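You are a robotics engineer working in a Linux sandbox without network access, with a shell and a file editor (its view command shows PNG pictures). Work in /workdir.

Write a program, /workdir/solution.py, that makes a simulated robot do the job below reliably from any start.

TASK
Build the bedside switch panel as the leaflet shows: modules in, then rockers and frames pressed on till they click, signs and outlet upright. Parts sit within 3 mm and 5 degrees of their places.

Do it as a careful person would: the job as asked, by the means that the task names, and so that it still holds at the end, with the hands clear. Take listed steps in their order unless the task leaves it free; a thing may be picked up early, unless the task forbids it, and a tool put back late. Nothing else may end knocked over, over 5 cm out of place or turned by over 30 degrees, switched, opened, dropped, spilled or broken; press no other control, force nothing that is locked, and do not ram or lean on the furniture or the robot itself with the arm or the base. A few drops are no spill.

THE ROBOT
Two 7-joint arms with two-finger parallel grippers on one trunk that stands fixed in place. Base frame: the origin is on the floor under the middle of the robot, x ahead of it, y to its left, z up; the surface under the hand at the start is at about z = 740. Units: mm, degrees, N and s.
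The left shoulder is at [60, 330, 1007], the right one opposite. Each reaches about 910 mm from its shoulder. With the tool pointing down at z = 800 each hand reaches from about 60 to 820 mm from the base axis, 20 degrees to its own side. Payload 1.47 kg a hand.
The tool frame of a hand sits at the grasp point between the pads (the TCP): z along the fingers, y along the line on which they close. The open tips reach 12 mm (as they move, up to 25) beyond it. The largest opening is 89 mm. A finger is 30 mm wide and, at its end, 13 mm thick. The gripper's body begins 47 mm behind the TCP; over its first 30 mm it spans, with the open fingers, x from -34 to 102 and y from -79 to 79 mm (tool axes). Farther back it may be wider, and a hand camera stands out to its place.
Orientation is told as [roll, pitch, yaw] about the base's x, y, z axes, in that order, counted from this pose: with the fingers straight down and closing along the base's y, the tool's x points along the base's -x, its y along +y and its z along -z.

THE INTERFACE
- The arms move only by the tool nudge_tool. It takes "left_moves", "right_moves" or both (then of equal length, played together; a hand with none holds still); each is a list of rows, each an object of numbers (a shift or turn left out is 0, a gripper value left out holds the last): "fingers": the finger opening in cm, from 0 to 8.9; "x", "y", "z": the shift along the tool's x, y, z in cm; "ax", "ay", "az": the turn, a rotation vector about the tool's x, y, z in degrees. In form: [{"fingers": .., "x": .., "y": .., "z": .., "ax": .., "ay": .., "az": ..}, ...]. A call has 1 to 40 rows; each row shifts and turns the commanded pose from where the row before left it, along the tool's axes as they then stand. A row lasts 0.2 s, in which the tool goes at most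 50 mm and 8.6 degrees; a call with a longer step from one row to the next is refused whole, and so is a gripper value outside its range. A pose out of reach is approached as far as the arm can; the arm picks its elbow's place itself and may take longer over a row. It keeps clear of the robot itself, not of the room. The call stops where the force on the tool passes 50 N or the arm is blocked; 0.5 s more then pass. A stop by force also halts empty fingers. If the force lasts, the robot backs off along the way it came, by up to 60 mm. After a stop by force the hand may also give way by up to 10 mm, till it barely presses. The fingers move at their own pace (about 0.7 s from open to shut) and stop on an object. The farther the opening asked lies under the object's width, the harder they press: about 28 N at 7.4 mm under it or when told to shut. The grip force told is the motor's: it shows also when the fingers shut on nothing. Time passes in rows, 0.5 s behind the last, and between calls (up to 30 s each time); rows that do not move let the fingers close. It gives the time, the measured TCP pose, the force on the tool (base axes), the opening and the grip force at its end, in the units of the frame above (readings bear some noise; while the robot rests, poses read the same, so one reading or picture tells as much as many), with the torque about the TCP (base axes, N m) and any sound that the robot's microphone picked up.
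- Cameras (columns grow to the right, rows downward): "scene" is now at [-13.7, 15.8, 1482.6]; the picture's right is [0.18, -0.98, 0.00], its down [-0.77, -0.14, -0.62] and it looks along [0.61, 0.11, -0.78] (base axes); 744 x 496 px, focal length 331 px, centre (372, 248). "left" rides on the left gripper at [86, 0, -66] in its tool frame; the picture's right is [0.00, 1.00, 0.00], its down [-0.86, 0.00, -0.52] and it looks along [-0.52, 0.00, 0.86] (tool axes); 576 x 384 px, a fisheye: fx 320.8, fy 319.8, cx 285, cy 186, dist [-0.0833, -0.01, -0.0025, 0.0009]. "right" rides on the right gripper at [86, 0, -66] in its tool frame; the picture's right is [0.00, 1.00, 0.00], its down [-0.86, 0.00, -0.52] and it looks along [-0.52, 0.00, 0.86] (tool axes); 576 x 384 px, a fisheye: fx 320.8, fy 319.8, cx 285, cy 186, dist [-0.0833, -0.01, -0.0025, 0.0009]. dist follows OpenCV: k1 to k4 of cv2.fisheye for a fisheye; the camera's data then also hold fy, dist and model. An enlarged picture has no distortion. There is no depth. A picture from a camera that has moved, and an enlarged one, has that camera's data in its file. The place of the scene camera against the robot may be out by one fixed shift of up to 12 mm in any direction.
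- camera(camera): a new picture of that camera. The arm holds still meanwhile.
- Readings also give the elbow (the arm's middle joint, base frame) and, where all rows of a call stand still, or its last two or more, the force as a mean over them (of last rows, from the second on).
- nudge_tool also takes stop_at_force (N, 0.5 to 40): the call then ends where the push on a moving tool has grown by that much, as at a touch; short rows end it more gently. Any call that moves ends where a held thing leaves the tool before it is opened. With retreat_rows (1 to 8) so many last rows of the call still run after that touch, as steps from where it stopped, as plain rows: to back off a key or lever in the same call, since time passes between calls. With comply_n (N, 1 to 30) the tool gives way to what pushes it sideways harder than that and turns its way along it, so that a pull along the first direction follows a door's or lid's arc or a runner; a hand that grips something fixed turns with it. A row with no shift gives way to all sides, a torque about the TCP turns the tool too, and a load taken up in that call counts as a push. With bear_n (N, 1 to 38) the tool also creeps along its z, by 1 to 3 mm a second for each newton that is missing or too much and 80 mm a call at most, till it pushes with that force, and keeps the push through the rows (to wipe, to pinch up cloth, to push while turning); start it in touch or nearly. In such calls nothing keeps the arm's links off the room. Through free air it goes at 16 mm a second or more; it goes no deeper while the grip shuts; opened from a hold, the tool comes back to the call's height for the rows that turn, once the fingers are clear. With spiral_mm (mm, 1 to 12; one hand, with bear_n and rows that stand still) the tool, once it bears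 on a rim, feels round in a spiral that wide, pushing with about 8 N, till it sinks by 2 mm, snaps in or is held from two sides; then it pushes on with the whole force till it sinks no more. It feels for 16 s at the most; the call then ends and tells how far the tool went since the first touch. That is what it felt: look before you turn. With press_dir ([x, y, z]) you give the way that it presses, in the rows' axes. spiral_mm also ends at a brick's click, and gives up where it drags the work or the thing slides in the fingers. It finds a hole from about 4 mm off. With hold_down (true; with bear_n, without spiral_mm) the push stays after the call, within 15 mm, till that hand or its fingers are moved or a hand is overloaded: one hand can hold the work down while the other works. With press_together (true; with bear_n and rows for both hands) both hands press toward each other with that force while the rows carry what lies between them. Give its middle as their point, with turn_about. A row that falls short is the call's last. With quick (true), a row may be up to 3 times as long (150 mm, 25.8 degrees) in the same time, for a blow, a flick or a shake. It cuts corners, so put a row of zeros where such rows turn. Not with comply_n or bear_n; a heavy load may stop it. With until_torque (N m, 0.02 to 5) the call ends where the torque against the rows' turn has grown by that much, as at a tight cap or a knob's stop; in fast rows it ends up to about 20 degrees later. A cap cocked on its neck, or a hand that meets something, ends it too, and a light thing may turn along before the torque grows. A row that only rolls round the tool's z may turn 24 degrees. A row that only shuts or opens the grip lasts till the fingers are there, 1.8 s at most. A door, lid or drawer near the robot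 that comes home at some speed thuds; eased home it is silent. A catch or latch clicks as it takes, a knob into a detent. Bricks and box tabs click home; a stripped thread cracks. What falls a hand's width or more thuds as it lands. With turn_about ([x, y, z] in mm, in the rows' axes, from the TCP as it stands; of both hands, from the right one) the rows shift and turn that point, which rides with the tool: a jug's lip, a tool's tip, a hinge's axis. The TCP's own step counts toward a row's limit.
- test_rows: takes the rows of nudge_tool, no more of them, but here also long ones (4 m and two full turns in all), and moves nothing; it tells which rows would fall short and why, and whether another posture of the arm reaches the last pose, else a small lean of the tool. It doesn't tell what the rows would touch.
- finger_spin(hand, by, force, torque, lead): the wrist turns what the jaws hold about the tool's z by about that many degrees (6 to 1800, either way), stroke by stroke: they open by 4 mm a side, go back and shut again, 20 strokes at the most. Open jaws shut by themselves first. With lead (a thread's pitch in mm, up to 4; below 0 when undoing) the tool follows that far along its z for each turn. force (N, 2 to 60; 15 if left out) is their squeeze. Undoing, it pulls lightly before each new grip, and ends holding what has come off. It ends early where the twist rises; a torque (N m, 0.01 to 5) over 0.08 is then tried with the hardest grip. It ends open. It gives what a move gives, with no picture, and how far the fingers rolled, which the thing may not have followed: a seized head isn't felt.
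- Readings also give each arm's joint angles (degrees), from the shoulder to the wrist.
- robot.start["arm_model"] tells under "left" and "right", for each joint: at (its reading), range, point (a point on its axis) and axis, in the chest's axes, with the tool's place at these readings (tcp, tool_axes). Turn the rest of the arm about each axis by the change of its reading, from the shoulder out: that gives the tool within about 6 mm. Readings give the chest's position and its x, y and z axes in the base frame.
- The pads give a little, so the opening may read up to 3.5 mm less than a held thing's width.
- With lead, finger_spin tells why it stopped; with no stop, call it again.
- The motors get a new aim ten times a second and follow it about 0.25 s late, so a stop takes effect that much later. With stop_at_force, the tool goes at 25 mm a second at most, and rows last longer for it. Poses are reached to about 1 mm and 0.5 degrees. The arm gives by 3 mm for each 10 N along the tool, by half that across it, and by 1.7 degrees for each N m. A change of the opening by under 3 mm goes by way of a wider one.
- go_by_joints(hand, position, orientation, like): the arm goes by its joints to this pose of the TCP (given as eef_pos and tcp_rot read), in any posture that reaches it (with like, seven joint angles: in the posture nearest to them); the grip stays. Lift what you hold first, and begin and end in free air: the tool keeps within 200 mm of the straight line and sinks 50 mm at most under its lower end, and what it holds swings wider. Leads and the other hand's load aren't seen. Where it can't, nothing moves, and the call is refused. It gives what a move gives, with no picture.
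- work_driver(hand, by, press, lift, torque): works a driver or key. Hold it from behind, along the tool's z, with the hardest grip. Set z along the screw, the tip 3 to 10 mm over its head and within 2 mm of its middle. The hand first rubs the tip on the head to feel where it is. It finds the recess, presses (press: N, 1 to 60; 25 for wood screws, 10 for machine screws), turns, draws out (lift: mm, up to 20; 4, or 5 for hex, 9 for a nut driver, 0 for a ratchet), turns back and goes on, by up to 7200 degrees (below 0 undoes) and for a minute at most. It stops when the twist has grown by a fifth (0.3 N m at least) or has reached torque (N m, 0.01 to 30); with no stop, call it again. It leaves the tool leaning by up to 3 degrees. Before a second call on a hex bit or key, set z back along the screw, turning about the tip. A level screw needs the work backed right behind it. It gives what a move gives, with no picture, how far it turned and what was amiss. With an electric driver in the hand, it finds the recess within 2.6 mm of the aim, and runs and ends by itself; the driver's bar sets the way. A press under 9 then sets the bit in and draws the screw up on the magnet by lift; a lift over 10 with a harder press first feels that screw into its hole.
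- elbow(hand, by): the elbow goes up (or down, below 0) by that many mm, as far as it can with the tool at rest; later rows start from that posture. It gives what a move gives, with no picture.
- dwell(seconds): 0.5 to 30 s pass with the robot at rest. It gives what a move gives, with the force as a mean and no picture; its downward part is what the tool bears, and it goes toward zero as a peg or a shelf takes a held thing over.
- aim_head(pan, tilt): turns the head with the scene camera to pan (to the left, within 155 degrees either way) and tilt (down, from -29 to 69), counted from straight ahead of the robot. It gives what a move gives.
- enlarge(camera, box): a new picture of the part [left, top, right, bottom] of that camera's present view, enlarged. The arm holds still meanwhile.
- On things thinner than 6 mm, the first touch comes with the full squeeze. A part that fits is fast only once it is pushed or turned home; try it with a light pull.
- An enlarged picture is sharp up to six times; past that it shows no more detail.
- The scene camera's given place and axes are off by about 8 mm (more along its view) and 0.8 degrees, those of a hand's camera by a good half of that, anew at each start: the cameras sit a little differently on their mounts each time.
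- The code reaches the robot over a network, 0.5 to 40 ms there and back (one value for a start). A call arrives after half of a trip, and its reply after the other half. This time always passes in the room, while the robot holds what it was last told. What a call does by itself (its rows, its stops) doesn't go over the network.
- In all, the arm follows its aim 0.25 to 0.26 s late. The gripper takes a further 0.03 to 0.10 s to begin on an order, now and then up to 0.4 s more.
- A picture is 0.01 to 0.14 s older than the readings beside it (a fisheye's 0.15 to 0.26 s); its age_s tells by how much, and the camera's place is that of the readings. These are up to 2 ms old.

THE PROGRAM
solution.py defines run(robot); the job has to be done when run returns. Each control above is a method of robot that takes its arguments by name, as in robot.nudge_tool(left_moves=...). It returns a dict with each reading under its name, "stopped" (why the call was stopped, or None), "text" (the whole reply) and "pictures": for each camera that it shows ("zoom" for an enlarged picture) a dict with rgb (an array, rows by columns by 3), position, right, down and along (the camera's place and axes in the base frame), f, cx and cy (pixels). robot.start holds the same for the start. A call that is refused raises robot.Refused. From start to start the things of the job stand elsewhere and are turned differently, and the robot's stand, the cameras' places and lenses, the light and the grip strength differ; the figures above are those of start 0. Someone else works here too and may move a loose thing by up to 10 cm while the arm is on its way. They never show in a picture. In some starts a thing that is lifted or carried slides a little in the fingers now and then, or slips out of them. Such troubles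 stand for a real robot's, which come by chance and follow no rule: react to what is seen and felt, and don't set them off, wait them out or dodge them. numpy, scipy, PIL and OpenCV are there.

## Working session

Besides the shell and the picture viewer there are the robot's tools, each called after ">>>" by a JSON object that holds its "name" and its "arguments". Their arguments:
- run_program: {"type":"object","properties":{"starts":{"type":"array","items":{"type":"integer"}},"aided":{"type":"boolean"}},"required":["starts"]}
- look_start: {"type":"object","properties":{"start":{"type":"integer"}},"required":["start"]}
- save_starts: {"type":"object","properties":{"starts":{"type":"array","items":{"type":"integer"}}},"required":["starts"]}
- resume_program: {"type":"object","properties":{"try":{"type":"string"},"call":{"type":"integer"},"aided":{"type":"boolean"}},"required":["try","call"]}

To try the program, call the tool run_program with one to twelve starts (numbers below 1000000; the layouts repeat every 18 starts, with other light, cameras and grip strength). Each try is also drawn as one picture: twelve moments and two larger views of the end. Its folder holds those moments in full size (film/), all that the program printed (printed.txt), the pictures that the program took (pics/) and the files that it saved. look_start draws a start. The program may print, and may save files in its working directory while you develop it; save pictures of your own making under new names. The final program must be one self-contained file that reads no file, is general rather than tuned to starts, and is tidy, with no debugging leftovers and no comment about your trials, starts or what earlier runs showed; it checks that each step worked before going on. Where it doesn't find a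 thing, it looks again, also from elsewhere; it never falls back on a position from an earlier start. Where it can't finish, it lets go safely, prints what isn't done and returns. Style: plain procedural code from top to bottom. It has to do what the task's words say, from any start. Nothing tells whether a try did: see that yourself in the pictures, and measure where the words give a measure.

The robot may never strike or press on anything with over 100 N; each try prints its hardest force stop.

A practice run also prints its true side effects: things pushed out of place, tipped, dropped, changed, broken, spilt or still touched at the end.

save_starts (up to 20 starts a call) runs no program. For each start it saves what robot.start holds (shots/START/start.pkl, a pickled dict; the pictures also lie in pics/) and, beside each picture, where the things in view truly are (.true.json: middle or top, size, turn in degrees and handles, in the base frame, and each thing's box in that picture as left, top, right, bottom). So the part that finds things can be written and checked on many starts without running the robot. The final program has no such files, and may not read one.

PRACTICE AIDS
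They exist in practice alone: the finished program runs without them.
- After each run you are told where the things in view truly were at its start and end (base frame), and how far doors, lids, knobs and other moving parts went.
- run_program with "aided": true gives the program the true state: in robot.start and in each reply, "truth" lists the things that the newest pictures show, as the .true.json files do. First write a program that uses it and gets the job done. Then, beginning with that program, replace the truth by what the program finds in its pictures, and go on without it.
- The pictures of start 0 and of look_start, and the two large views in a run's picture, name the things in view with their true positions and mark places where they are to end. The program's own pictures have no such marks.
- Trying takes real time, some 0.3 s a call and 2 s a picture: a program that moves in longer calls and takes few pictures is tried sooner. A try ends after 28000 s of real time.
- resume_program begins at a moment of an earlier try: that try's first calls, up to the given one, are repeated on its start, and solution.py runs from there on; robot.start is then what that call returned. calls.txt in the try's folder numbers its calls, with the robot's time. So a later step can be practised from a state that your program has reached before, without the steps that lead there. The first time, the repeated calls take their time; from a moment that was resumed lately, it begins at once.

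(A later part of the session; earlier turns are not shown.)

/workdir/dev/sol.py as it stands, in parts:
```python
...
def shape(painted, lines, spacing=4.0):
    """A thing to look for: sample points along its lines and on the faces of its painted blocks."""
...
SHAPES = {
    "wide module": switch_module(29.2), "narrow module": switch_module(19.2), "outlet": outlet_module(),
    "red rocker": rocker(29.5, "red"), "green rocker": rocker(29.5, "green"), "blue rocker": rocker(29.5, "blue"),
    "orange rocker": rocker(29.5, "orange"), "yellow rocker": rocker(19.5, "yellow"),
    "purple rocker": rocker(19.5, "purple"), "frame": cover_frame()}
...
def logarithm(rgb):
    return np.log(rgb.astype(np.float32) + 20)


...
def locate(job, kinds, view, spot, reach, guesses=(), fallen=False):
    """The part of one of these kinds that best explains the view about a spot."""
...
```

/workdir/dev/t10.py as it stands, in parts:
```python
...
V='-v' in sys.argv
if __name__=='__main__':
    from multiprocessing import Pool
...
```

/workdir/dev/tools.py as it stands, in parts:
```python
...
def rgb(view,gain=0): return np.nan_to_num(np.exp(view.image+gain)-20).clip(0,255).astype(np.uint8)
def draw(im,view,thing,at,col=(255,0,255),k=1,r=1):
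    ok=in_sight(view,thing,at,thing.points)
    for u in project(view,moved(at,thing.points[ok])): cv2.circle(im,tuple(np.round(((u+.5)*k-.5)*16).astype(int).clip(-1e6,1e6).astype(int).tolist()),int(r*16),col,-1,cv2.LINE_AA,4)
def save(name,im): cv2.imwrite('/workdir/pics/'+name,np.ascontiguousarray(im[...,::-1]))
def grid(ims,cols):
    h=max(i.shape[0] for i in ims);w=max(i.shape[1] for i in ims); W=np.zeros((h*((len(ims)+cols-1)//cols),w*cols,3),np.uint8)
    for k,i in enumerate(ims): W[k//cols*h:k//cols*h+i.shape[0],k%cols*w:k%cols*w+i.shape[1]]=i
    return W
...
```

>>> {"name": "run_program", "arguments": {"starts": [3,16]}}

```text
start 3: the program ran to its end; ended at 2139 s after 1431 calls; force stops 0; side effects: none; picture: runs/015_start3/film.png
truly, at the start (base frame, mm): wide switch module middle [548.0, 132.0, 767.0], turned -90.0 degrees; wide switch module middle [689.0, -60.0, 757.0], turned 169.0 degrees; wide switch module middle [534.0, 349.0, 767.0], turned 88.0 degrees; wide switch module middle [548.0, 2.0, 767.0], turned -90.0 degrees; narrow switch module middle [612.0, 271.0, 767.0], turned 88.0 degrees; narrow switch module middle [562.0, 55.0, 767.0], turned 173.0 degrees; narrow switch module middle [548.0, 202.0, 767.0], turned -90.0 degrees; outlet module middle [403.0, -285.0, 768.0], turned -77.0 degrees; wide rocker middle [639.0, -52.0, 754.0], turned -9.0 degrees; wide rocker middle [624.0, 315.0, 754.0], turned -88.0 degrees; wide rocker middle [522.0, -64.0, 754.0], turned 179.0 degrees; wide rocker middle [663.0, 151.0, 754.0], turned -11.0 degrees; narrow rocker middle [434.0, 451.0, 754.0], turned 81.0 degrees; narrow rocker middle [651.0, -249.0, 754.0], turned 20.0 degrees; narrow rocker middle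 [644.0, 27.0, 754.0], turned -173.0 degrees; cover frame middle [425.0, 375.0, 756.0], turned -90.0 degrees
truly, at the end (base frame, mm): wide switch module middle [430.0, 150.0, 773.0], turned -90.0 degrees; wide switch module middle [431.0, 119.0, 773.0], turned -90.0 degrees; wide switch module middle [430.0, 239.0, 773.0], turned 90.0 degrees; wide switch module middle [431.0, 209.0, 773.0], turned -90.0 degrees; narrow switch module middle [431.0, 66.0, 773.0], turned 90.0 degrees; narrow switch module middle [430.0, 26.0, 773.0], turned -90.0 degrees; narrow switch module middle [431.0, 46.0, 773.0], turned -90.0 degrees; outlet module middle [430.0, -44.0, 774.0], turned -90.0 degrees; wide rocker middle [430.0, 239.0, 790.0], turned -91.0 degrees; wide rocker middle [560.0, 270.0, 754.0], turned 173.0 degrees; wide rocker middle [430.0, 150.0, 790.0], turned -91.0 degrees; wide rocker middle [431.0, 119.0, 790.0], turned -90.0 degrees; narrow rocker middle [434.0, 451.0, 754.0], turned 81.0 degrees; narrow rocker middle [651.0, -249.0, 754.0], turned 20.0 degrees; narrow rocker middle [644.0, 27.0, 754.0], turned -173.0 degrees; cover frame middle [425.0, 375.0, 756.0], turned -90.0 degrees
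left 4 [ 0.5 -2.7 -0.5  0.1 -0.1 -0.1  2.4 -1.5 -1.3  0.1] [0.5 0.2 0.6 0.6]
right 4 [ -3.6  -3.5   9.6  -0.   -0.1   0.   -4.1   1.3 -10.6  -0.1] [0.8 0.9 0.5 1.3]
Not done: green rocker, yellow rocker, yellow rocker, purple rocker, frame, frame, frame, frame.
real 2441 cpu 616; stock v 9 missing ['wide module']; take failed wide module; gone wide module v 15; stock v 20 missing ['wide module']; stock v 25 missing ['wide module']; stock v 26 missing []; gone wide module v 27; stock v 28 missing ['wide module']; stock v 29 missing []; gone wide module v 30; stock v 31 missing ['wide module']; stock v 32 missing []; gone wide module v 33; stock v 34 missing []; gone wide module v 35; stock v 36 missing ['wide module']; stock v 37 missing ['wide module']; stock v 38 missing ['wide module']; stock v 39 missing []; gone wide module v 40; stock v 41 missing ['wide module']; stock v 42 missing ['wide module']; stock v 43 missing ['wide module']; stock v 44 missing ['wide m

start 16: the program ran to its end; ended at 3042 s after 1838 calls; force stops 0; side effects: none; picture: runs/015_start16/film.png
truly, at the start (base frame, mm): wide switch module middle [639.0, 18.0, 757.0], turned -13.0 degrees; wide switch module middle [463.0, -306.0, 767.0], turned -143.0 degrees; wide switch module middle [383.0, 374.0, 767.0], turned -2.0 degrees; wide switch module middle [498.0, -98.0, 767.0], turned -90.0 degrees; narrow switch module middle [580.0, 141.0, 767.0], turned -84.0 degrees; narrow switch module middle [488.0, -20.0, 767.0], turned -31.0 degrees; narrow switch module middle [295.0, -114.0, 757.0], turned 178.0 degrees; outlet module middle [358.0, -387.0, 768.0], turned -106.0 degrees; wide rocker middle [484.0, -230.0, 754.0], turned 76.0 degrees; wide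 rocker middle [661.0, 266.0, 744.0], turned -115.0 degrees; wide rocker middle [571.0, -242.0, 754.0], turned 6.0 degrees; wide rocker middle [578.0, 60.0, 754.0], turned -90.0 degrees; narrow rocker middle [568.0, -53.0, 754.0], turned 64.0 degrees; narrow rocker middle [484.0, -379.0, 754.0], turned -123.0 degrees; narrow rocker middle [506.0, 104.0, 754.0], turned 167.0 degrees; cover frame middle [345.0, 267.0, 756.0], turned -168.0 degrees
truly, at the end (base frame, mm): wide switch module middle [375.0, 108.0, 773.0], turned 91.0 degrees; wide switch module middle [377.0, 19.0, 773.0], turned -89.0 degrees; wide switch module middle [375.0, 139.0, 773.0], turned -89.0 degrees; wide switch module middle [376.0, 50.0, 773.0], turned -89.0 degrees; narrow switch module middle [378.0, -55.0, 773.0], turned -89.0 degrees; narrow switch module middle [377.0, -35.0, 773.0], turned 91.0 degrees; narrow switch module middle [378.0, -76.0, 773.0], turned -89.0 degrees; outlet module middle [379.0, -144.0, 774.0], turned -89.0 degrees; wide rocker middle [495.0, -100.0, 754.0], turned -154.0 degrees; wide rocker middle [464.0, 287.0, 776.0], turned -116.0 degrees; wide rocker middle [376.0, 50.0, 790.0], turned -89.0 degrees; wide rocker middle [377.0, 19.0, 790.0], turned -89.0 degrees; narrow rocker middle [568.0, -53.0, 754.0], turned 64.0 degrees; narrow rocker middle [484.0, -379.0, 754.0], turned -123.0 degrees; narrow rocker middle [506.0, 104.0, 754.0], turned 167.0 degrees; cover frame middle [461.0, 290.0, 763.0], turned 148.0 degrees
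left 4 [-0.3  0.3 -1.3  0.   0.   0.   0.8  0.2  2.   0.1] [0.7 0.5 0.8 1.1]
right 4 [-2.5  0.3 -5.8  0.   0.1  0.1  0.7  3.5  4.7 -0. ] [1.2 0.6 0.5 0.7]
A frame slipped out of the fingers.
Not done: red rocker, green rocker, yellow rocker, yellow rocker, purple rocker, frame, frame, frame, frame.
real 3773 cpu 1194; left hand out of reach, approached as far as the arm can: row 6 (row 6: joint 1 at its end; left hand out of reach, approached as far as the arm can: row 7 (row 7: joint 6, 7 at its ; stock v 9 missing ['narrow module']; take failed wide module; bear 8 spiral; left hand out of reach, approached as far as the arm can: row 6 (row 6: joint 1, 6 at its ; left hand out of reach, approached as far as the arm can: row 1 (row 1: joint 1, 6 at its ; left hand out of reach, approached as far as the arm can: row 1 (row 1: joint 1, 6 at its ; not within reach; left hand out of reach, approached as far as the arm can: row 1 (row 1: joint 1, 6 at its ; left hand out of reach, approached as far as the arm
```

```bash
cd /workdir; wc -l runs/015_start3/log.txt; head -110 runs/015_start3/log.txt | cut -c1-230
```

```text
1192 runs/015_start3/log.txt
   9.2 c13 head view 1
  65.0 c39   locate v 9 frame 1 reach 20 -> frame [575.3 424.8 750.3] y90 u[  0  -1 100] q0.57 0.6s
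  65.0 c39   locate v 9 frame 1 reach 20 -> frame [425.  374.8 750.3] y90 u[  0  -1 100] q0.62 0.5s
  65.0 c39   locate v 9 frame 1 reach 20 -> frame [ 574.5 -247.   750.3] y90 u[  0   1 100] q0.61 0.5s
  65.0 c39   locate v 9 frame 1 reach 20 -> frame [ 463.4 -189.5  750.3] y-0 u[  0   0 100] q0.64 0.6s
  65.0 c39   locate v 9 outlet 1 reach 20 -> outlet [ 402.8 -284.1  750.1] y-77 u[  0   0 100] q0.75 0.7s
  65.0 c39   locate v 9 red rocker 1 reach 20 -> red rocker [639.6 -51.9 750.5] y-9 u[  0  -2 100] q0.73 0.3s
  65.0 c39   locate v 9 orange rocker 1 reach 20 -> orange rocker [663.6 151.3 750.1] y-11 u[  0   0 100] q0.63 0.4s
  65.0 c39   locate v 9 yellow rocker 1 reach 20 -> yellow rocker [434.5 450.9 750.3] y82 u[  0  -2 100] q0.66 0.4s
  65.0 c39   locate v 9 yellow rocker 1 reach 20 -> yellow rocker [ 651.4 -249.   750.3] y20 u[ -1  -1 100] q0.66 0.5s
  65.0 c39   locate v 9 green rocker 1 reach 20 -> green rocker [625.2 315.1 750.4] y-87 u[ -1   0 100] q0.64 0.3s
  65.0 c39   locate v 9 blue rocker 1 reach 20 -> blue rocker [521.9 -64.  750.3] y178 u[ -1   1 100] q0.68 0.6s
  65.0 c39   locate v 9 purple rocker 1 reach 20 -> purple rocker [644.9  26.6 750.7] y-172 u[ -1   3 100] q0.68 0.5s
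  65.0 c39   locate v 9 wide module 2 reach 20 -> wide module [548.4 132.1 750.1] y90 u[  0   0 100] q0.61 0.5s
  65.0 c39   locate v 9 wide module 2 reach 20 -> wide module [689.8 -59.5 740.4] y170 u[ -2  -1 100] q0.29 1.0s
  65.0 c39   locate v 9 wide module 2 reach 20 -> wide module [689.3 -60.6 740.6] y168 u[ -1   2 100] q0.27 0.9s
  65.0 c39   locate v 9 wide module 2 reach 20 -> wide module [534.6 349.2 750.2] y88 u[  0  -1 100] q0.49 0.5s
  65.0 c39   locate v 9 wide module 2 reach 20 -> wide module [548.1   2.5 750.2] y90 u[  0  -2 100] q0.74 0.5s
  65.0 c39   locate v 9 wide module 2 reach 20 -> narrow module [562.6  55.1 750.2] y174 u[ -2   0 100] q0.66 0.6s
  65.0 c39   locate v 9 wide module 2 reach 20 -> narrow module [612.8 271.2 750.2] y88 u[ -1  -1 100] q0.52 0.6s
  65.0 c39   locate v 9 wide module 2 reach 20 -> narrow module [548.5 202.2 750.2] y90 u[ -1  -1 100] q0.59 0.8s
  65.0 c39   locate v 9 wide module 2 reach 20 -> wide module [689.9 -59.6 740.3] y169 u[ -1   0 100] q0.29 1.3s
  65.0 c39   locate v 9 wide module 2 reach 20 -> narrow module [701.2 -63.2 743.4] y169 u[-36   9  93] q0.29 0.9s
  65.0 c39 stock 18 missing ['wide module'] 15s
  65.0 c39 NOTE stock v 9 missing ['wide module']
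  65.0 c39 bearings True [430.1  90.2 778. ] y-90 u[  0   0 100] mat [ -0.1  82.4 -28. ] r[-0.  0.  0.] {'left': '[ 0.5 -2.7 -0.5] r[ 0.1 -0.1 -0.1]', 'right': '[-3.6 -3.5  9.6] r[-0. -0.  0.]', 'scene': '[ 1.2  8.3 -1.2] r[ 0.3  
  65.0 c39 == FILL wide module -148.7
  65.0 c39  plan wide module left w49/61  roll86 tilt1 -> roll104 tilt0 SEAT 0.1s
  91.1 c43   locate v 10 frame 1 reach 10 -> frame [575.3 424.6 749.5] y90 u[  1   1 100] q0.73 0.8s
  91.1 c43   locate v 10 green rocker 1 reach 10 -> green rocker [624.3 315.4 750.3] y-87 u[ -1   0 100] q0.62 0.7s
  91.1 c43   locate v 10 wide module 2 reach 14 -> wide module [534.3 348.9 749.3] y88 u[  0  -1 100] q0.77 1.1s
  91.1 c43  inspect True wide module [534.3 348.9 749.3] y88 u[  0  -1 100] moved [-0.3 -0.3 -0.9]
  91.1 c43  plan wide module left w49/61  roll86 tilt1 -> roll104 tilt0 SEAT 0.2s
  97.1 c46    lower left -0.7 xy [0.5 0.7]
  98.6 c47  take True off [ 0.6  0.7 -0.3] op 48.9
 101.5 c49    lower left 0.1 xy [-0.1  0.6]
 102.5 c51   held v 11 [-0.3 -0.3 -0. ] r[-0.4 -0.  -0. ] q0.75 in tool [-0.4 -0.3 46.5]
 102.5 c51   seat [ 0.4 -0.2 -0.5] r[ 0.  0. -0.] a0.95 MISS [-1.6 -0.3 28.6] r[-0.4 -0.1  0.2]
 105.5 c55   held v 12 [ 0.1  0.1 -0.3] r[-0.1  0.1  0.2] q0.71 in tool [-0.5 -0.2 46.8]
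 105.5 c55   seat [-0.   0.1 -0.6] r[0. 0. 0.] a0.97 MISS [-0.1  0.2 23.9] r[-0.   0.   0.3]
 109.0 c56     nudge_tool ['stopped in row 11 (left hand): TOUCH'] F [0.1, -0.4, 1.0] op 48.9
 109.0 c56    lower left 2.7 xy [0.1 0.3]
 109.0 c56   press True [-0.1  0.1  0. ] r[-0.   0.   0.3]
 113.0 c61   seat [-0.2  0.2 -0.3] r[0. 0. 0.] a0.99 
 113.0 c61   sits True [-0.5  0.  -0.1] r[-0.1  0.3  0.4] a0.98
 113.0 c61 == END wide module True real 135 cpu 37
 113.0 c61 == FILL wide module -118.3
 113.0 c61  plan wide module left w49/61  roll112 tilt0 -> roll109 tilt0 SEAT 0.2s
 116.6 c65   locate v 14 narrow module 1 reach 10 -> narrow module [562.7  55.7 750.4] y-5 u[ -2  -1 100] q0.60 0.5s
 116.6 c65   locate v 14 narrow module 1 reach 10 -> narrow module [548.9 200.9 749.7] y91 u[ -1   4 100] q0.77 0.5s
 116.6 c65   locate v 14 wide module 2 reach 14 -> wide module [548.4 132.  749.6] y90 u[  0   0 100] q0.71 1.1s
 116.6 c65  inspect True wide module [548.4 132.  749.6] y90 u[  0   0 100] moved [ 0.1 -0.1 -0.4]
 116.6 c65  plan wide module left w49/61  roll112 tilt0 -> roll109 tilt0 SEAT 0.2s
 122.5 c68     nudge_tool ['stopped in row 4 (left hand): TOUCH'] F [-0.8, 0.5, 2.0] op 60.8
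 122.5 c68    lower left 3.5 xy [1.1 1. ]
 125.8 c71  take False off [-0.1  0.3 44. ] op 60.6
 125.8 c71 NOTE take failed wide module
 125.8 c71  plan wide module left w49/61  roll112 tilt0 -> roll109 tilt0 SEAT 0.2s
 129.0 c75   locate v 15 wide module 2 reach 14 -> narrow module [543.8 119.6 755. ] y-1 u[ 0 23 97] q-0.56 1.0s
 129.0 c75   locate v 15 wide module 2 reach 14 -> narrow module [537.5 142.3 783.5] y90 u[ -1 -34 -94] q-0.27 1.6s
 129.0 c75   locate v 15 wide module 1 reach 80 -> wide module [619.2 104.3 765.3] y-41 u[  1 100  -3] q0.25 3.4s
 129.0 c75  inspect False wide module [548.4 132.  749.6] y90 u[  0   0 100] moved [0. 0. 0.]
 129.0 c75 NOTE gone wide module v 15
 129.0 c75  plan wide module left w49/61  roll124 tilt1 -> roll109 tilt0 SEAT 0.2s
 138.1 c79   locate v 16 blue rocker 1 reach 10 -> blue rocker [522.3 -63.9 750.2] y179 u[  0   1 100] q0.40 0.6s
 138.1 c79   locate v 16 wide module 2 reach 14 -> wide module [548.2   2.1 749.7] y90 u[  0   0 100] q0.76 0.9s
 138.1 c79  inspect True wide module [548.2   2.1 749.7] y90 u[  0   0 100] moved [ 0.1 -0.4 -0.5]
 138.1 c79  plan wide module left w49/61  roll124 tilt0 -> roll109 tilt0 SEAT 0.2s
 143.6 c82    lower left 0.5 xy [ 1.  -0.6]
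 145.2 c83  take True off [ 0.9 -0.6  0.8] op 48.9
 148.7 c85    lower left 1.1 xy [-0.3  2.1]
 149.7 c87   held v 17 [ 0.6 -0.  -0.8] r[-0.   0.3 -0. ] q0.74 in tool [ 3.9 -0.  48.4]
 149.7 c87   seat [ 0.1 -0.2 -0.4] r[ 0.  0. -0.] a0.94 MISS [-1.4 -0.1 28.8] r[0.  0.3 0.1]
 151.9 c90   held v 18 [ 0.8  0.1 -0.6] r[-0.1 -0.  -0. ] q0.74 in tool [ 3.1  0.1 49. ]
 151.9 c90   seat [ 0.2 -0.1 -0.7] r[0. 0. 0.] a0.95 MISS [ 0.1  0.2 23.7] r[-0.1  0.2  0.1]
 155.2 c91     nudge_tool ['stopped in row 11 (left hand): TOUCH'] F [-0.1, -0.2, -0.8] op 48.9
 155.2 c91    lower left 1.6 xy [ 0.4 -0.1]
 155.2 c91   press True [ 0.7  0.6 -1. ] r[ 0.1 -0.2  0.1]
 159.3 c96   seat [-0.3  0.2 -0.5] r[ 0.  0. -0.] a0.96 
 159.3 c96   sits True [-0.5  0.4 -0. ] r[-0.1  0.1  0.1] a0.96
 159.3 c96 == END wide module True real 188 cpu 49
 159.3 c96 == FILL wide module -59.7
 163.4 c108 head view 20
 163.4 c108   locate v 20 wide module 2 reach 20 -> wide module [616.1 120.6 750.1] y87 u[  0   0 100] q0.53 1.4s
 163.4 c108   locate v 20 wide module 2 reach 20 -> wide module [689.8 -59.3 740.5] y170 u[ -2  -1 100] q0.27 1.8s
 163.4 c108   locate v 20 wide module 2 reach 20 -> wide module [689.3 -60.6 740.6] y168 u[ -1   2 100] q0.27 1.9s
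 163.4 c108   locate v 20 wide module 2 reach 20 -> wide module [689.9 -59.7 740.3] y169 u[ -2   0 100] q0.28 1.8s
 163.4 c108   locate v 20 wide module 2 reach 20 -> narrow module [700.9 -63.4 743.5] y168 u[-36  10  93] q0.29 1.8s
 163.4 c108 stock 16 missing ['wide module'] 10s
 163.4 c108 NOTE stock v 20 missing ['wide module']
 163.4 c108  plan wide module left w49/61  roll108 tilt0 -> roll116 tilt0 SEAT 0.2s
 182.8 c112   locate v 21 orange rocker 1 reach 10 -> orange rocker [663.7 150.8 749.3] y-11 u[ -4   0 100] q0.61 0.8s
 182.8 c112   locate v 21 purple rocker 1 reach 10 -> purple rocker [644.6  27.  750.7] y-172 u[ -1   2 100] q0.56 0.6s
 182.8 c112   locate v 21 wide module 2 reach 14 -> wide module [616.1 120.7 749.8] y88 u[  0   0 100] q0.76 1.0s
 182.8 c112  inspect True wide module [616.1 120.7 749.8] y88 u[  0   0 100] moved [-0.   0.1 -0.3]
 182.8 c112  plan wide module left w49/61  roll108 tilt0 -> roll116 tilt0 SEAT 0.2s
 188.6 c115    lower left 0.3 xy [ 0.4 -0. ]
 190.2 c116  take True off [ 0.4 -0.2  0.6] op 49.1
 193.3 c118    lower left -0.7 xy [-1.   0.2]
 194.3 c120   held v 22 [ 1.3 -0.2 -0.6] r[ 0.  -0.1 -0.1] q0.79 in tool [-1.1 -0.2 47.9]
 194.3 c120   seat [ 0.3 -0.1 -0.5] r[0. 0. 0.] a0.98 MISS [ 0.8 -1.1 27.3] r[ 0.1  0.1 -0.2]
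 196.6 c123   held v 23 [-0.6  0.5  0.1] r[0.2 0.3 0.1] q0.72 in tool [-0.5  0.2 47.8]
 196.6 c123   seat [-0.3 -0.2 -0.4] r[0. 0. 0.] a0.98 MISS [-0.3  0.3 24.3] r[ 0.3  0.4 -0.2]
 200.1 c124     nudge_tool ['stopped in row 11 (left hand): TOUCH'] F [-0.3, 0.2, 0.8] op 49.1
 200.1 c124    lower left 2.4 xy [ 0.1 -0.4]
 200.1 c124   press True [ 0.   0.7 -0.3] r[ 0.3  0.4 -0.1]
 204.1 c129   seat [-0.1  0.2 -0.2] r[0. 0. 0.] a0.98 
 204.1 c129   sits True [-0.4  0.4 -0.2] r[ 0.   0.2 -0.2] a1.00
 204.1 c129 == END wide module True real 255 cpu 66
 204.1 c129 == FILL wide module -29.3
```

View /workdir/runs/015_start3/film.png

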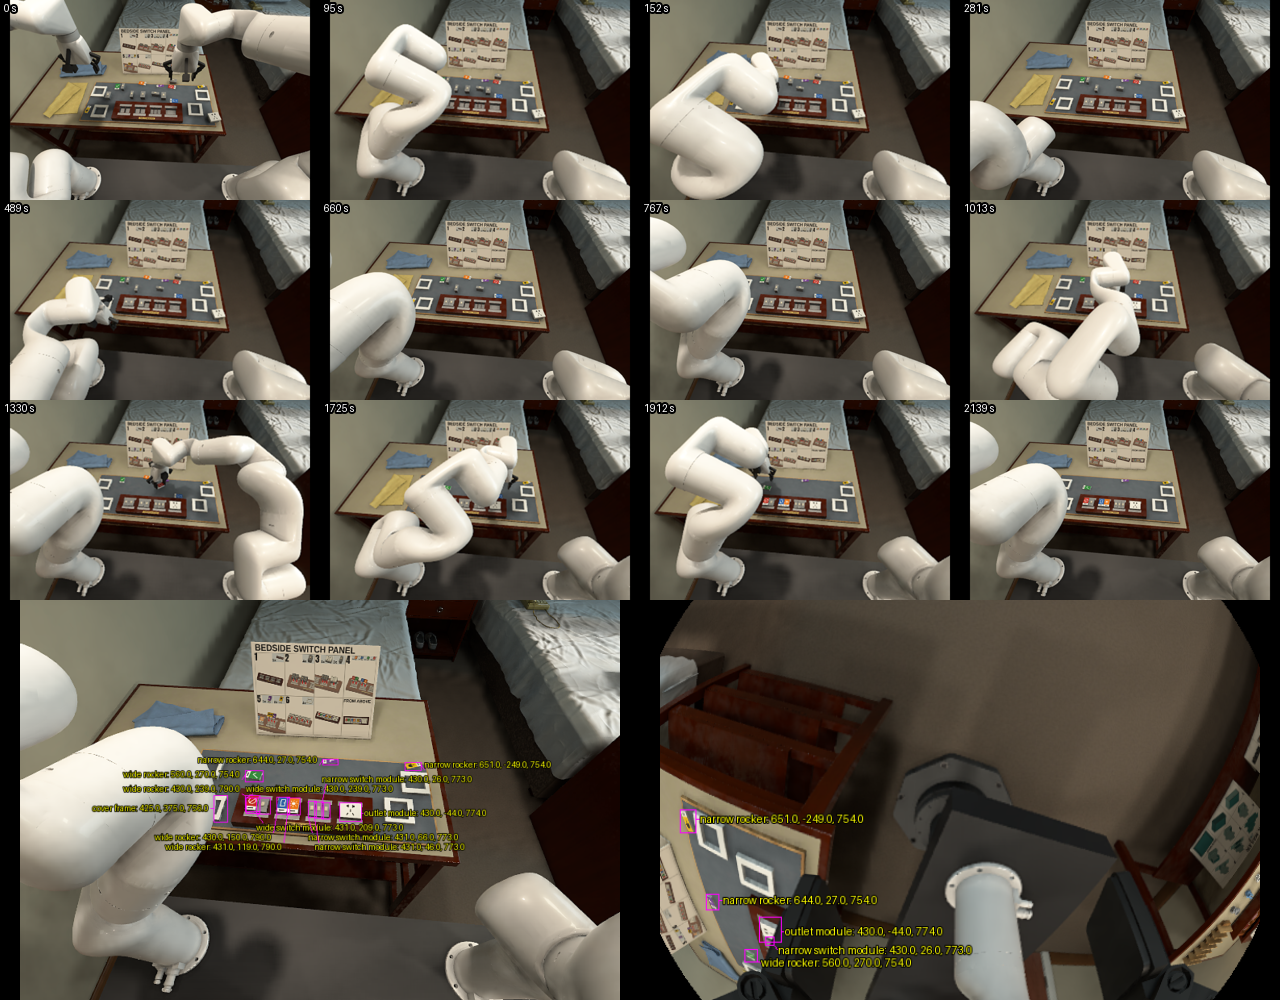

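```bash
cd /workdir; grep -n "== \|NOTE" runs/015_start3/log.txt | grep -v "stock v" | cut -c1-150 | awk '{printf "%s | ", $0} NR%3==0{print ""}' | sed 's/  */ /g' | head -70
```

```text
27: 65.0 c39 == FILL wide module -148.7 | 46: 113.0 c61 == END wide module True real 135 cpu 37 | 47: 113.0 c61 == FILL wide module -118.3 | 
57: 125.8 c71 NOTE take failed wide module | 63: 129.0 c75 NOTE gone wide module v 15 | 81: 159.3 c96 == END wide module True real 188 cpu 49 | 
82: 159.3 c96 == FILL wide module -59.7 | 109: 204.1 c129 == END wide module True real 255 cpu 66 | 110: 204.1 c129 == FILL wide module -29.3 | 
128: 238.8 c149 NOTE gone wide module v 27 | 144: 271.5 c169 NOTE gone wide module v 30 | 162: 308.1 c189 NOTE gone wide module v 33 | 
175: 331.4 c205 NOTE gone wide module v 35 | 205: 389.2 c233 NOTE gone wide module v 40 | 241: 454.7 c265 NOTE gone wide module v 46 | 
258: 489.4 c285 NOTE gone wide module v 49 | 289: 549.0 c313 NOTE gone wide module v 54 | 317: 600.4 c341 NOTE gone wide module v 59 | 
347: 652.5 c369 NOTE gone wide module v 64 | 376: 706.5 c397 NOTE gone wide module v 69 | 405: 757.6 c425 NOTE gone wide module v 74 | 
434: 811.0 c453 NOTE gone wide module v 79 | 496: 935.4 c512 NOTE bear 8 spiral | 500: 939.4 c517 == END wide module True real 1209 cpu 515 | 
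501: 939.4 c517 == FILL outlet 133.5 | 518: 964.5 c538 == END outlet True real 1234 cpu 518 | 519: 964.5 c538 == FILL narrow module 44.5 | 
538:1000.1 c564 == END narrow module True real 1270 cpu 521 | 539:1000.1 c564 == FILL narrow module 24.2 | 555:1024.3 c585 == END narrow module True real 1295 cpu 524 | 
556:1024.3 c585 == FILL narrow module 64.8 | 565:1040.6 c597 NOTE held v 106 None | 566:1040.6 c597 NOTE line_up refused narrow module | 
579:1062.7 c614 NOTE held v 108 None | 580:1062.7 c614 NOTE line_up refused narrow module | 593:1085.2 c631 NOTE held v 110 None | 
594:1085.2 c631 NOTE line_up refused narrow module | 607:1107.5 c648 NOTE held v 112 None | 608:1107.5 c648 NOTE line_up refused narrow module | 
621:1130.0 c665 NOTE held v 114 None | 622:1130.0 c665 NOTE line_up refused narrow module | 635:1152.0 c682 NOTE held v 116 None | 
636:1152.0 c682 NOTE line_up refused narrow module | 651:1177.8 c704 NOTE held v 119 None | 652:1177.8 c704 NOTE line_up refused narrow module | 
665:1201.3 c721 NOTE held v 121 None | 666:1201.3 c721 NOTE line_up refused narrow module | 679:1223.5 c738 NOTE held v 123 None | 
680:1223.5 c738 NOTE line_up refused narrow module | 700:1252.4 c760 NOTE gone narrow module v 125 | 726:1309.5 c805 == END narrow module True real 1589 cpu 556 | 
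727:1309.5 c805 == FILL red rocker -148.7 | 736:1327.0 c817 NOTE held v 134 None | 737:1327.0 c817 NOTE line_up refused red rocker | 
756:1360.2 c843 == END red rocker True real 1644 cpu 560 | 757:1360.2 c843 == FILL green rocker -118.3 | 766:1385.9 c857 NOTE held v 139 None | 
767:1385.9 c857 NOTE line_up refused green rocker | 780:1410.8 c874 NOTE held v 141 None | 781:1410.8 c874 NOTE line_up refused green rocker | 
794:1435.6 c891 NOTE held v 143 None | 795:1435.6 c891 NOTE line_up refused green rocker | 808:1460.7 c908 NOTE held v 145 None | 
809:1460.7 c908 NOTE line_up refused green rocker | 822:1485.8 c925 NOTE held v 147 None | 823:1485.8 c925 NOTE line_up refused green rocker | 
836:1510.9 c942 NOTE held v 149 None | 837:1510.9 c942 NOTE line_up refused green rocker | 850:1535.7 c959 NOTE held v 151 None | 
851:1535.7 c959 NOTE line_up refused green rocker | 866:1564.7 c981 NOTE held v 154 None | 867:1564.7 c981 NOTE line_up refused green rocker | 
880:1589.2 c998 NOTE held v 156 None | 881:1589.2 c998 NOTE line_up refused green rocker | 894:1613.6 c1015 NOTE held v 158 None | 
895:1613.6 c1015 NOTE line_up refused green rocker | 908:1638.4 c1032 NOTE held v 160 None | 909:1638.4 c1032 NOTE line_up refused green rocker | 
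922:1663.1 c1049 NOTE held v 162 None | 923:1663.1 c1049 NOTE line_up refused green rocker | 936:1687.5 c1066 NOTE held v 164 None | 
937:1687.5 c1066 NOTE line_up refused green rocker | 950:1712.3 c1083 NOTE held v 166 None | 951:1712.3 c1083 NOTE line_up refused green rocker | 
956:1722.3 c1088 == END green rocker False real 2034 cpu 585 | 957:1722.3 c1088 == FILL blue rocker -59.7 | 974:1752.8 c1114 == END blue rocker True real 2066 cpu 588 | 
975:1752.8 c1114 == FILL orange rocker -29.3 | 990:1779.5 c1134 == END orange rocker True real 2094 cpu 591 | 991:1779.5 c1134 == FILL green rocker -118.3 | 
1000:1796.5 c1146 NOTE held v 175 None | 1001:1796.5 c1146 NOTE line_up refused green rocker | 1016:1823.9 c1166 NOTE held v 178 None | 
1017:1823.9 c1166 NOTE line_up refused green rocker | 1030:1848.9 c1183 NOTE held v 180 None | 1031:1848.9 c1183 NOTE line_up refused green rocker | 
1044:1874.0 c1200 NOTE held v 182 None | 1045:1874.0 c1200 NOTE line_up refused green rocker | 1058:1898.3 c1217 NOTE held v 184 None | 
1059:1898.3 c1217 NOTE line_up refused green rocker | 1074:1926.5 c1237 NOTE held v 187 None | 1075:1926.5 c1237 NOTE line_up refused green rocker | 
1088:1951.2 c1254 NOTE held v 189 None | 1089:1951.2 c1254 NOTE line_up refused green rocker | 1102:1975.9 c1271 NOTE held v 191 None | 
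1103:1975.9 c1271 NOTE line_up refused green rocker | 1116:2000.7 c1288 NOTE held v 193 None | 1117:2000.7 c1288 NOTE line_up refused green rocker | 
1130:2025.6 c1305 NOTE held v 195 None | 1131:2025.6 c1305 NOTE line_up refused green rocker | 1144:2050.8 c1322 NOTE held v 197 None | 
1145:2050.8 c1322 NOTE line_up refused green rocker | 1158:2076.2 c1339 NOTE held v 199 None | 1159:2076.2 c1339 NOTE line_up refused green rocker | 
1172:2100.5 c1356 NOTE held v 201 None | 1173:2100.5 c1356 NOTE line_up refused green rocker | 1186:2125.5 c1373 NOTE held v 203 None | 
1187:2125.5 c1373 NOTE line_up refused green rocker | 1192:2134.9 c1378 == END green rocker False real 2439 cpu 616 | 
```

```bash
cd /workdir; sed -n '110,135p;434,500p;556,568p;757,770p' runs/015_start3/log.txt | cut -c1-170 | sed 's/  */ /g'; cat > dev/v.py <<'E'
"""show stored views: v.py run n n n"""
from tools import *
def load(run,n):
    d=pickle.load(open(glob.glob(f'/workdir/runs/{run}/v/{n}.pkl')[0],'rb'))
    d['image']=logarithm(cv2.imdecode(d['image'],1)); v=Record(**d); v.job=Record(**d['job']); return v
def locs(run):
    out=[]
    with open(f'/workdir/runs/{run}/v/locate.pkl','rb') as f:
        while True:
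            try: out.append(pickle.load(f))
            except EOFError: return out
if __name__=='__main__':
    ims=[]
    for a in sys.argv[1:]:
        if not a.isdigit(): run=a; L=locs(run); continue
        v=load(run,a); im=rgb(v).copy()
        for l in L:
            if l[0]==int(a) and hasattr(l[-1],'at'): draw(im,v,SHAPES[l[-1].kind],l[-1].at,(255,0,255) if l[-1].quality>.4 else (0,255,255),r=.9)
        k=440/im.shape[0]; im=cv2.resize(im,None,fx=k,fy=k,interpolation=cv2.INTER_AREA)
        cv2.putText(im,f'{a} {v.by}',(3,14),0,.5,(255,255,0),1); ims.append(im)
    save('v.png',grid(ims,min(3,len(ims))))
E
cd dev; python v.py 015_start3 106 134 139 141 27 30
```

```text
 204.1 c129 == FILL wide module -29.3
 208.3 c141 head view 25
 208.3 c141 locate v 25 wide module 2 reach 20 -> wide module [689.8 -59.3 740.5] y170 u[ -2 -1 100] q0.27 2.0s
 208.3 c141 locate v 25 wide module 2 reach 20 -> wide module [689.6 -60.2 740.4] y168 u[ -1 1 100] q0.27 1.9s
 208.3 c141 locate v 25 wide module 2 reach 20 -> wide module [689.9 -59.6 740.3] y170 u[ -1 0 100] q0.27 2.0s
 208.3 c141 locate v 25 wide module 2 reach 20 -> narrow module [700.6 -63.1 743.3] y169 u[-35 9 93] q0.30 2.0s
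 208.3 c141 stock 15 missing ['wide module'] 9s
 208.3 c141 NOTE stock v 25 missing ['wide module']
 227.9 c145 locate v 26 wide module 2 reach 20 -> wide module [202. 111.1 744.7] y171 u[-31 8 95] q0.34 1.4s
 227.9 c145 locate v 26 wide module 2 reach 20 -> wide module [222.9 273.5 750.6] y170 u[ 79 -13 60] q0.38 1.5s
 227.9 c145 locate v 26 wide module 2 reach 20 -> wide module [289.4 514.1 753. ] y-94 u[-59 8 80] q0.51 1.4s
 227.9 c145 stock 16 missing [] 6s
 227.9 c145 NOTE stock v 26 missing []
 227.9 c145 plan wide module left w29/39 roll-45 tilt14 -> roll0 tilt-6 [553.6 136.1 750. ] y-111 u[ 0 0 100] 0.6s
 238.8 c149 locate v 27 wide module 2 reach 14 -> narrow module [265.7 504.1 743.3] y-0 u[34 -3 94] q-0.34 1.0s
 238.8 c149 locate v 27 wide module 2 reach 14 -> narrow module [275.3 503.8 774.3] y-179 u[-23 -4 -97] q-0.41 1.6s
 238.8 c149 locate v 27 wide module 1 reach 80 -> wide module [248. 446.1 773.4] y80 u[ -9 -27 -96] q0.00 3.2s
 238.8 c149 inspect False wide module [289.4 514.1 753. ] y-94 u[-59 8 80] moved [0. 0. 0.]
 238.8 c149 NOTE gone wide module v 27
 247.9 c161 head view 28
 247.9 c161 locate v 28 wide module 2 reach 20 -> wide module [689.6 -60.2 740.4] y168 u[ -1 1 100] q0.26 1.6s
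 247.9 c161 locate v 28 wide module 2 reach 20 -> wide module [689.6 -60.2 740.4] y168 u[ -1 1 100] q0.26 1.8s
 247.9 c161 locate v 28 wide module 2 reach 20 -> wide module [270.5 597.1 755.5] y-39 u[-42 -58 70] q0.36 1.2s
 247.9 c161 locate v 28 wide module 2 reach 20 -> wide module [689.9 -59.7 740.3] y169 u[ -1 0 100] q0.28 1.9s
 247.9 c161 stock 15 missing ['wide module'] 7s
 247.9 c161 NOTE stock v 28 missing ['wide module']
 811.0 c453 NOTE gone wide module v 79
 818.5 c465 head view 80
 818.5 c465 locate v 80 wide module 2 reach 20 -> wide module [453.5 449.5 760.8] y-109 u[30 69 66] q0.23 1.6s
 818.5 c465 locate v 80 wide module 2 reach 20 -> wide module [689.8 -59.3 740.5] y170 u[ -2 -1 100] q0.28 2.0s
 818.5 c465 locate v 80 wide module 2 reach 20 -> wide module [465.5 475.2 760.6] y-115 u[-25 -69 68] q0.21 1.8s
 818.5 c465 locate v 80 wide module 2 reach 20 -> wide module [689.6 -60.2 740.4] y168 u[ -1 1 100] q0.28 1.8s
 818.5 c465 stock 15 missing ['wide module'] 8s
 818.5 c465 NOTE stock v 80 missing ['wide module']
 835.4 c469 locate v 81 wide module 2 reach 20 -> wide module [192.8 113.4 750.8] y168 u[ 77 -12 63] q0.23 1.4s
 835.4 c469 locate v 81 wide module 2 reach 20 -> wide module [256.7 488.2 751. ] y-8 u[ 77 -15 63] q0.27 1.4s
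 835.4 c469 locate v 81 wide module 2 reach 20 -> wide module [234.7 284.1 773.9] y170 u[ 26 -4 -96] q0.32 1.3s
 835.4 c469 locate v 81 wide module 2 reach 20 -> wide module [255. 477.4 750.8] y172 u[ 77 -14 63] q0.27 1.3s
 835.4 c469 stock 15 missing ['wide module'] 6s
 835.4 c469 NOTE stock v 81 missing ['wide module']
 845.3 c473 locate v 82 wide module 2 reach 20 -> narrow module [182.8 593.2 740.7] y11 u[ 0 -3 100] q0.38 1.4s
 845.3 c473 locate v 82 wide module 2 reach 20 -> wide module [268.9 224.3 752. ] y-168 u[75 27 60] q0.33 1.3s
 845.3 c473 locate v 82 wide module 2 reach 20 -> wide module [278.5 171.7 750.6] y-170 u[76 16 63] q0.24 1.4s
 845.3 c473 locate v 82 wide module 2 reach 20 -> wide module [273.1 199.6 750.4] y-170 u[76 15 63] q0.24 1.2s
 845.3 c473 stock 15 missing ['wide module'] 6s
 845.3 c473 NOTE stock v 82 missing ['wide module']
 855.0 c477 locate v 83 wide module 2 reach 20 -> wide module [250.8 623.5 764.6] y-40 u[-65 -76 0] q0.30 1.2s
 855.0 c477 locate v 83 wide module 2 reach 20 -> wide module [321.6 596.9 773.7] y0 u[-44 3 -90] q0.22 1.6s
 855.0 c477 locate v 83 wide module 2 reach 20 -> narrow module [206.1 628.2 754.5] y47 u[ 51 -47 71] q0.43 1.4s
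 855.0 c477 locate v 83 wide module 2 reach 20 -> narrow module [252.9 581.7 774.5] y-131 u[ 4 12 -99] q0.56 1.5s
 855.0 c477 stock 15 missing ['wide module'] 7s
 855.0 c477 NOTE stock v 83 missing ['wide module']
 865.6 c481 locate v 84 wide module 2 reach 20 -> narrow module [299.1 75.6 764.5] y119 u[88 48 0] q0.18 1.4s
 865.6 c481 locate v 84 wide module 2 reach 20 -> wide module [293.9 123.3 764.9] y11 u[-20 98 -1] q0.12 1.5s
 865.6 c481 locate v 84 wide module 2 reach 20 -> narrow module [273.9 418. 755.5] y-133 u[ 45 -54 71] q0.58 1.4s
 865.6 c481 locate v 84 wide module 2 reach 20 -> narrow module [250.7 428.9 755.5] y41 u[ 50 -55 67] q0.53 1.4s
 865.6 c481 stock 15 missing ['wide module'] 7s
 865.6 c481 NOTE stock v 84 missing ['wide module']
 875.9 c485 locate v 85 wide module 2 reach 20 -> wide module [275.4 399.2 754.9] y171 u[54 84 0] q0.28 1.4s
 875.9 c485 locate v 85 wide module 2 reach 20 -> narrow module [241. 339.3 774.3] y-147 u[ 11 8 -99] q0.34 1.4s
 875.9 c485 locate v 85 wide module 2 reach 20 -> narrow module [240.9 339.5 774.3] y33 u[ 11 7 -99] q0.35 1.4s
 875.9 c485 locate v 85 wide module 2 reach 20 -> narrow module [270.3 299.3 765.4] y-145 u[-57 82 -4] q0.29 1.5s
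 875.9 c485 stock 15 missing ['wide module'] 7s
 875.9 c485 NOTE stock v 85 missing ['wide module']
 886.3 c489 locate v 86 wide module 2 reach 20 -> narrow module [285.2 145.3 747.5] y-56 u[ 35 -68 64] q0.05 1.4s
 886.3 c489 locate v 86 wide module 2 reach 20 -> wide module [ 299.1 -192.4 763.7] y76 u[-97 24 4] q0.26 1.4s
 886.3 c489 locate v 86 wide module 2 reach 20 -> wide module [ 317.5 -202.4 773.8] y178 u[-29 3 -96] q0.15 1.5s
 886.3 c489 locate v 86 wide module 2 reach 20 -> narrow module [284.6 146. 747.7] y-55 u[ 36 -69 63] q0.06 1.4s
 886.3 c489 stock 15 missing ['wide module'] 7s
 886.3 c489 NOTE stock v 86 missing ['wide module']
 906.9 c495 locate v 87 wide module 2 reach 20 -> wide module [687. -62.1 740.4] y168 u[ -1 -2 100] q0.60 1.9s
 906.9 c495 stock 16 missing [] 3s
 906.9 c495 NOTE stock v 87 missing []
 906.9 c495 plan wide module right w49/61 roll-35 tilt0 -> roll40 tilt0 SEAT 0.2s
 913.8 c499 locate v 88 red rocker 1 reach 10 -> red rocker [638.8 -53.7 750.5] y-9 u[ 1 -2 100] q0.60 0.7s
 913.8 c499 locate v 88 wide module 2 reach 14 -> wide module [687.2 -61. 739.9] y169 u[ 4 -3 100] q0.61 1.7s
 913.8 c499 inspect True wide module [687.2 -61. 739.9] y169 u[ 4 -3 100] moved [ 0.2 1.1 -0.5]
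 913.8 c499 plan wide module right w49/61 roll-34 tilt-3 -> roll40 tilt0 SEAT 0.2s
 920.0 c502 lower left -1.1 xy [0.1 0.4]
 921.5 c503 take True off [ 0. -0.8 -0.9] op 49.4
 926.2 c505 lower left -0.6 xy [ 0.2 -0.1]
 927.2 c507 held v 89 [-0.9 0.3 -1.2] r[ 0.2 2.7 -0.1] q0.69 in tool [ 4.7 0.3 47.1]
 927.2 c507 seat [-0.3 0.6 -0.5] r[0. 0. 0.] a0.97 MISS [-0.6 -0.2 26.8] r[ 0.2 2.9 -0.2]
 929.5 c510 held v 90 [ 0.9 0.3 -0.6] r[ 0.3 -0.5 0. ] q0.74 in tool [ 3.8 0.6 47.7]
 929.5 c510 seat [-0. 0.1 -0.6] r[0. 0. 0.] a0.95 MISS [ 0.6 0.1 23.6] r[ 0.2 -0.5 -0.2]
 931.4 c511 nudge_tool ['stopped in row 5 (right hand): TOUCH'] F [0.3, 0.6, 0.3] op 49.4
 931.4 c511 lower left 22.4 xy [0.8 0.2]
 935.4 c512 nudge_tool ['the right tool went since the first touch: [-0.5, -1.4, -20.8]', 'stopped in row 3 (right hand): it sank and bears again, or is held from two
 935.4 c512 NOTE bear 8 spiral
 935.4 c512 press True [ 1.8 -0.1 -0.8] r[-0.6 -0.3 -0.4]
 939.4 c517 seat [ 0.1 0.1 -0.8] r[0. 0. 0.] a0.97 
 939.4 c517 sits True [ 0.2 -0.1 -0.2] r[-0. 0.2 0.4] a0.94
 939.4 c517 == END wide module True real 1209 cpu 515
1024.3 c585 == FILL narrow module 64.8
1024.3 c585 plan narrow module left w49/61 roll24 tilt1 -> roll-50 tilt0 SEAT 0.2s
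1029.8 c589 locate v 105 narrow module 1 reach 14 -> narrow module [561.8 54.8 749.6] y-7 u[ 2 0 100] q0.53 0.6s
1029.8 c589 inspect True narrow module [561.8 54.8 749.6] y-7 u[ 2 0 100] moved [-0.9 -1. -0.8]
1029.8 c589 plan narrow module left w49/61 roll22 tilt-1 -> roll-50 tilt0 SEAT 0.2s
1033.9 c592 lower left 0.3 xy [ 0. -0.6]
1035.3 c593 take True off [ 0. -1.1 0.8] op 49.1
1039.6 c595 lower left 0.0 xy [ 1. -0.2]
1040.6 c597 held v 106 None q0.30 in tool None
1040.6 c597 NOTE held v 106 None
1040.6 c597 NOTE line_up refused narrow module
1045.9 c599 lower left -0.7 xy [-0. 0.6]
1047.5 c600 nudge_tool ['stopped in row 6 (left hand): TOUCH'] F [-0.7, -0.3, 1.1] op 49.1
1360.2 c843 == FILL green rocker -118.3
1360.2 c843 plan green rocker left w50/62 roll95 tilt-0 -> roll109 tilt0 SEAT 0.2s
1374.9 c849 locate v 138 green rocker 1 reach 14 -> green rocker [624.4 314.8 749.6] y-88 u[ -1 2 100] q0.70 0.7s
1374.9 c849 inspect True green rocker [624.4 314.8 749.6] y-88 u[ -1 2 100] moved [ 0.1 -0.6 -0.7]
1374.9 c849 plan green rocker left w50/62 roll94 tilt-1 -> roll109 tilt0 SEAT 0.2s
1380.2 c852 lower left -0.1 xy [ 0.6 -0.9]
1381.8 c853 take True off [ 0.7 -1. 0.2] op 49.8
1384.8 c855 lower left -0.8 xy [ 0.6 -0.9]
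1385.9 c857 held v 139 None q0.30 in tool None
1385.9 c857 NOTE held v 139 None
1385.9 c857 NOTE line_up refused green rocker
1392.0 c859 lower left 0.2 xy [ 1.7 -0.2]
1393.6 c860 nudge_tool ['stopped in row 5 (left hand): TOUCH'] F [-0.2, 0.2, -0.1] op 49.8
1393.6 c860 lower left 5.7 xy [1.4 0.4]
```

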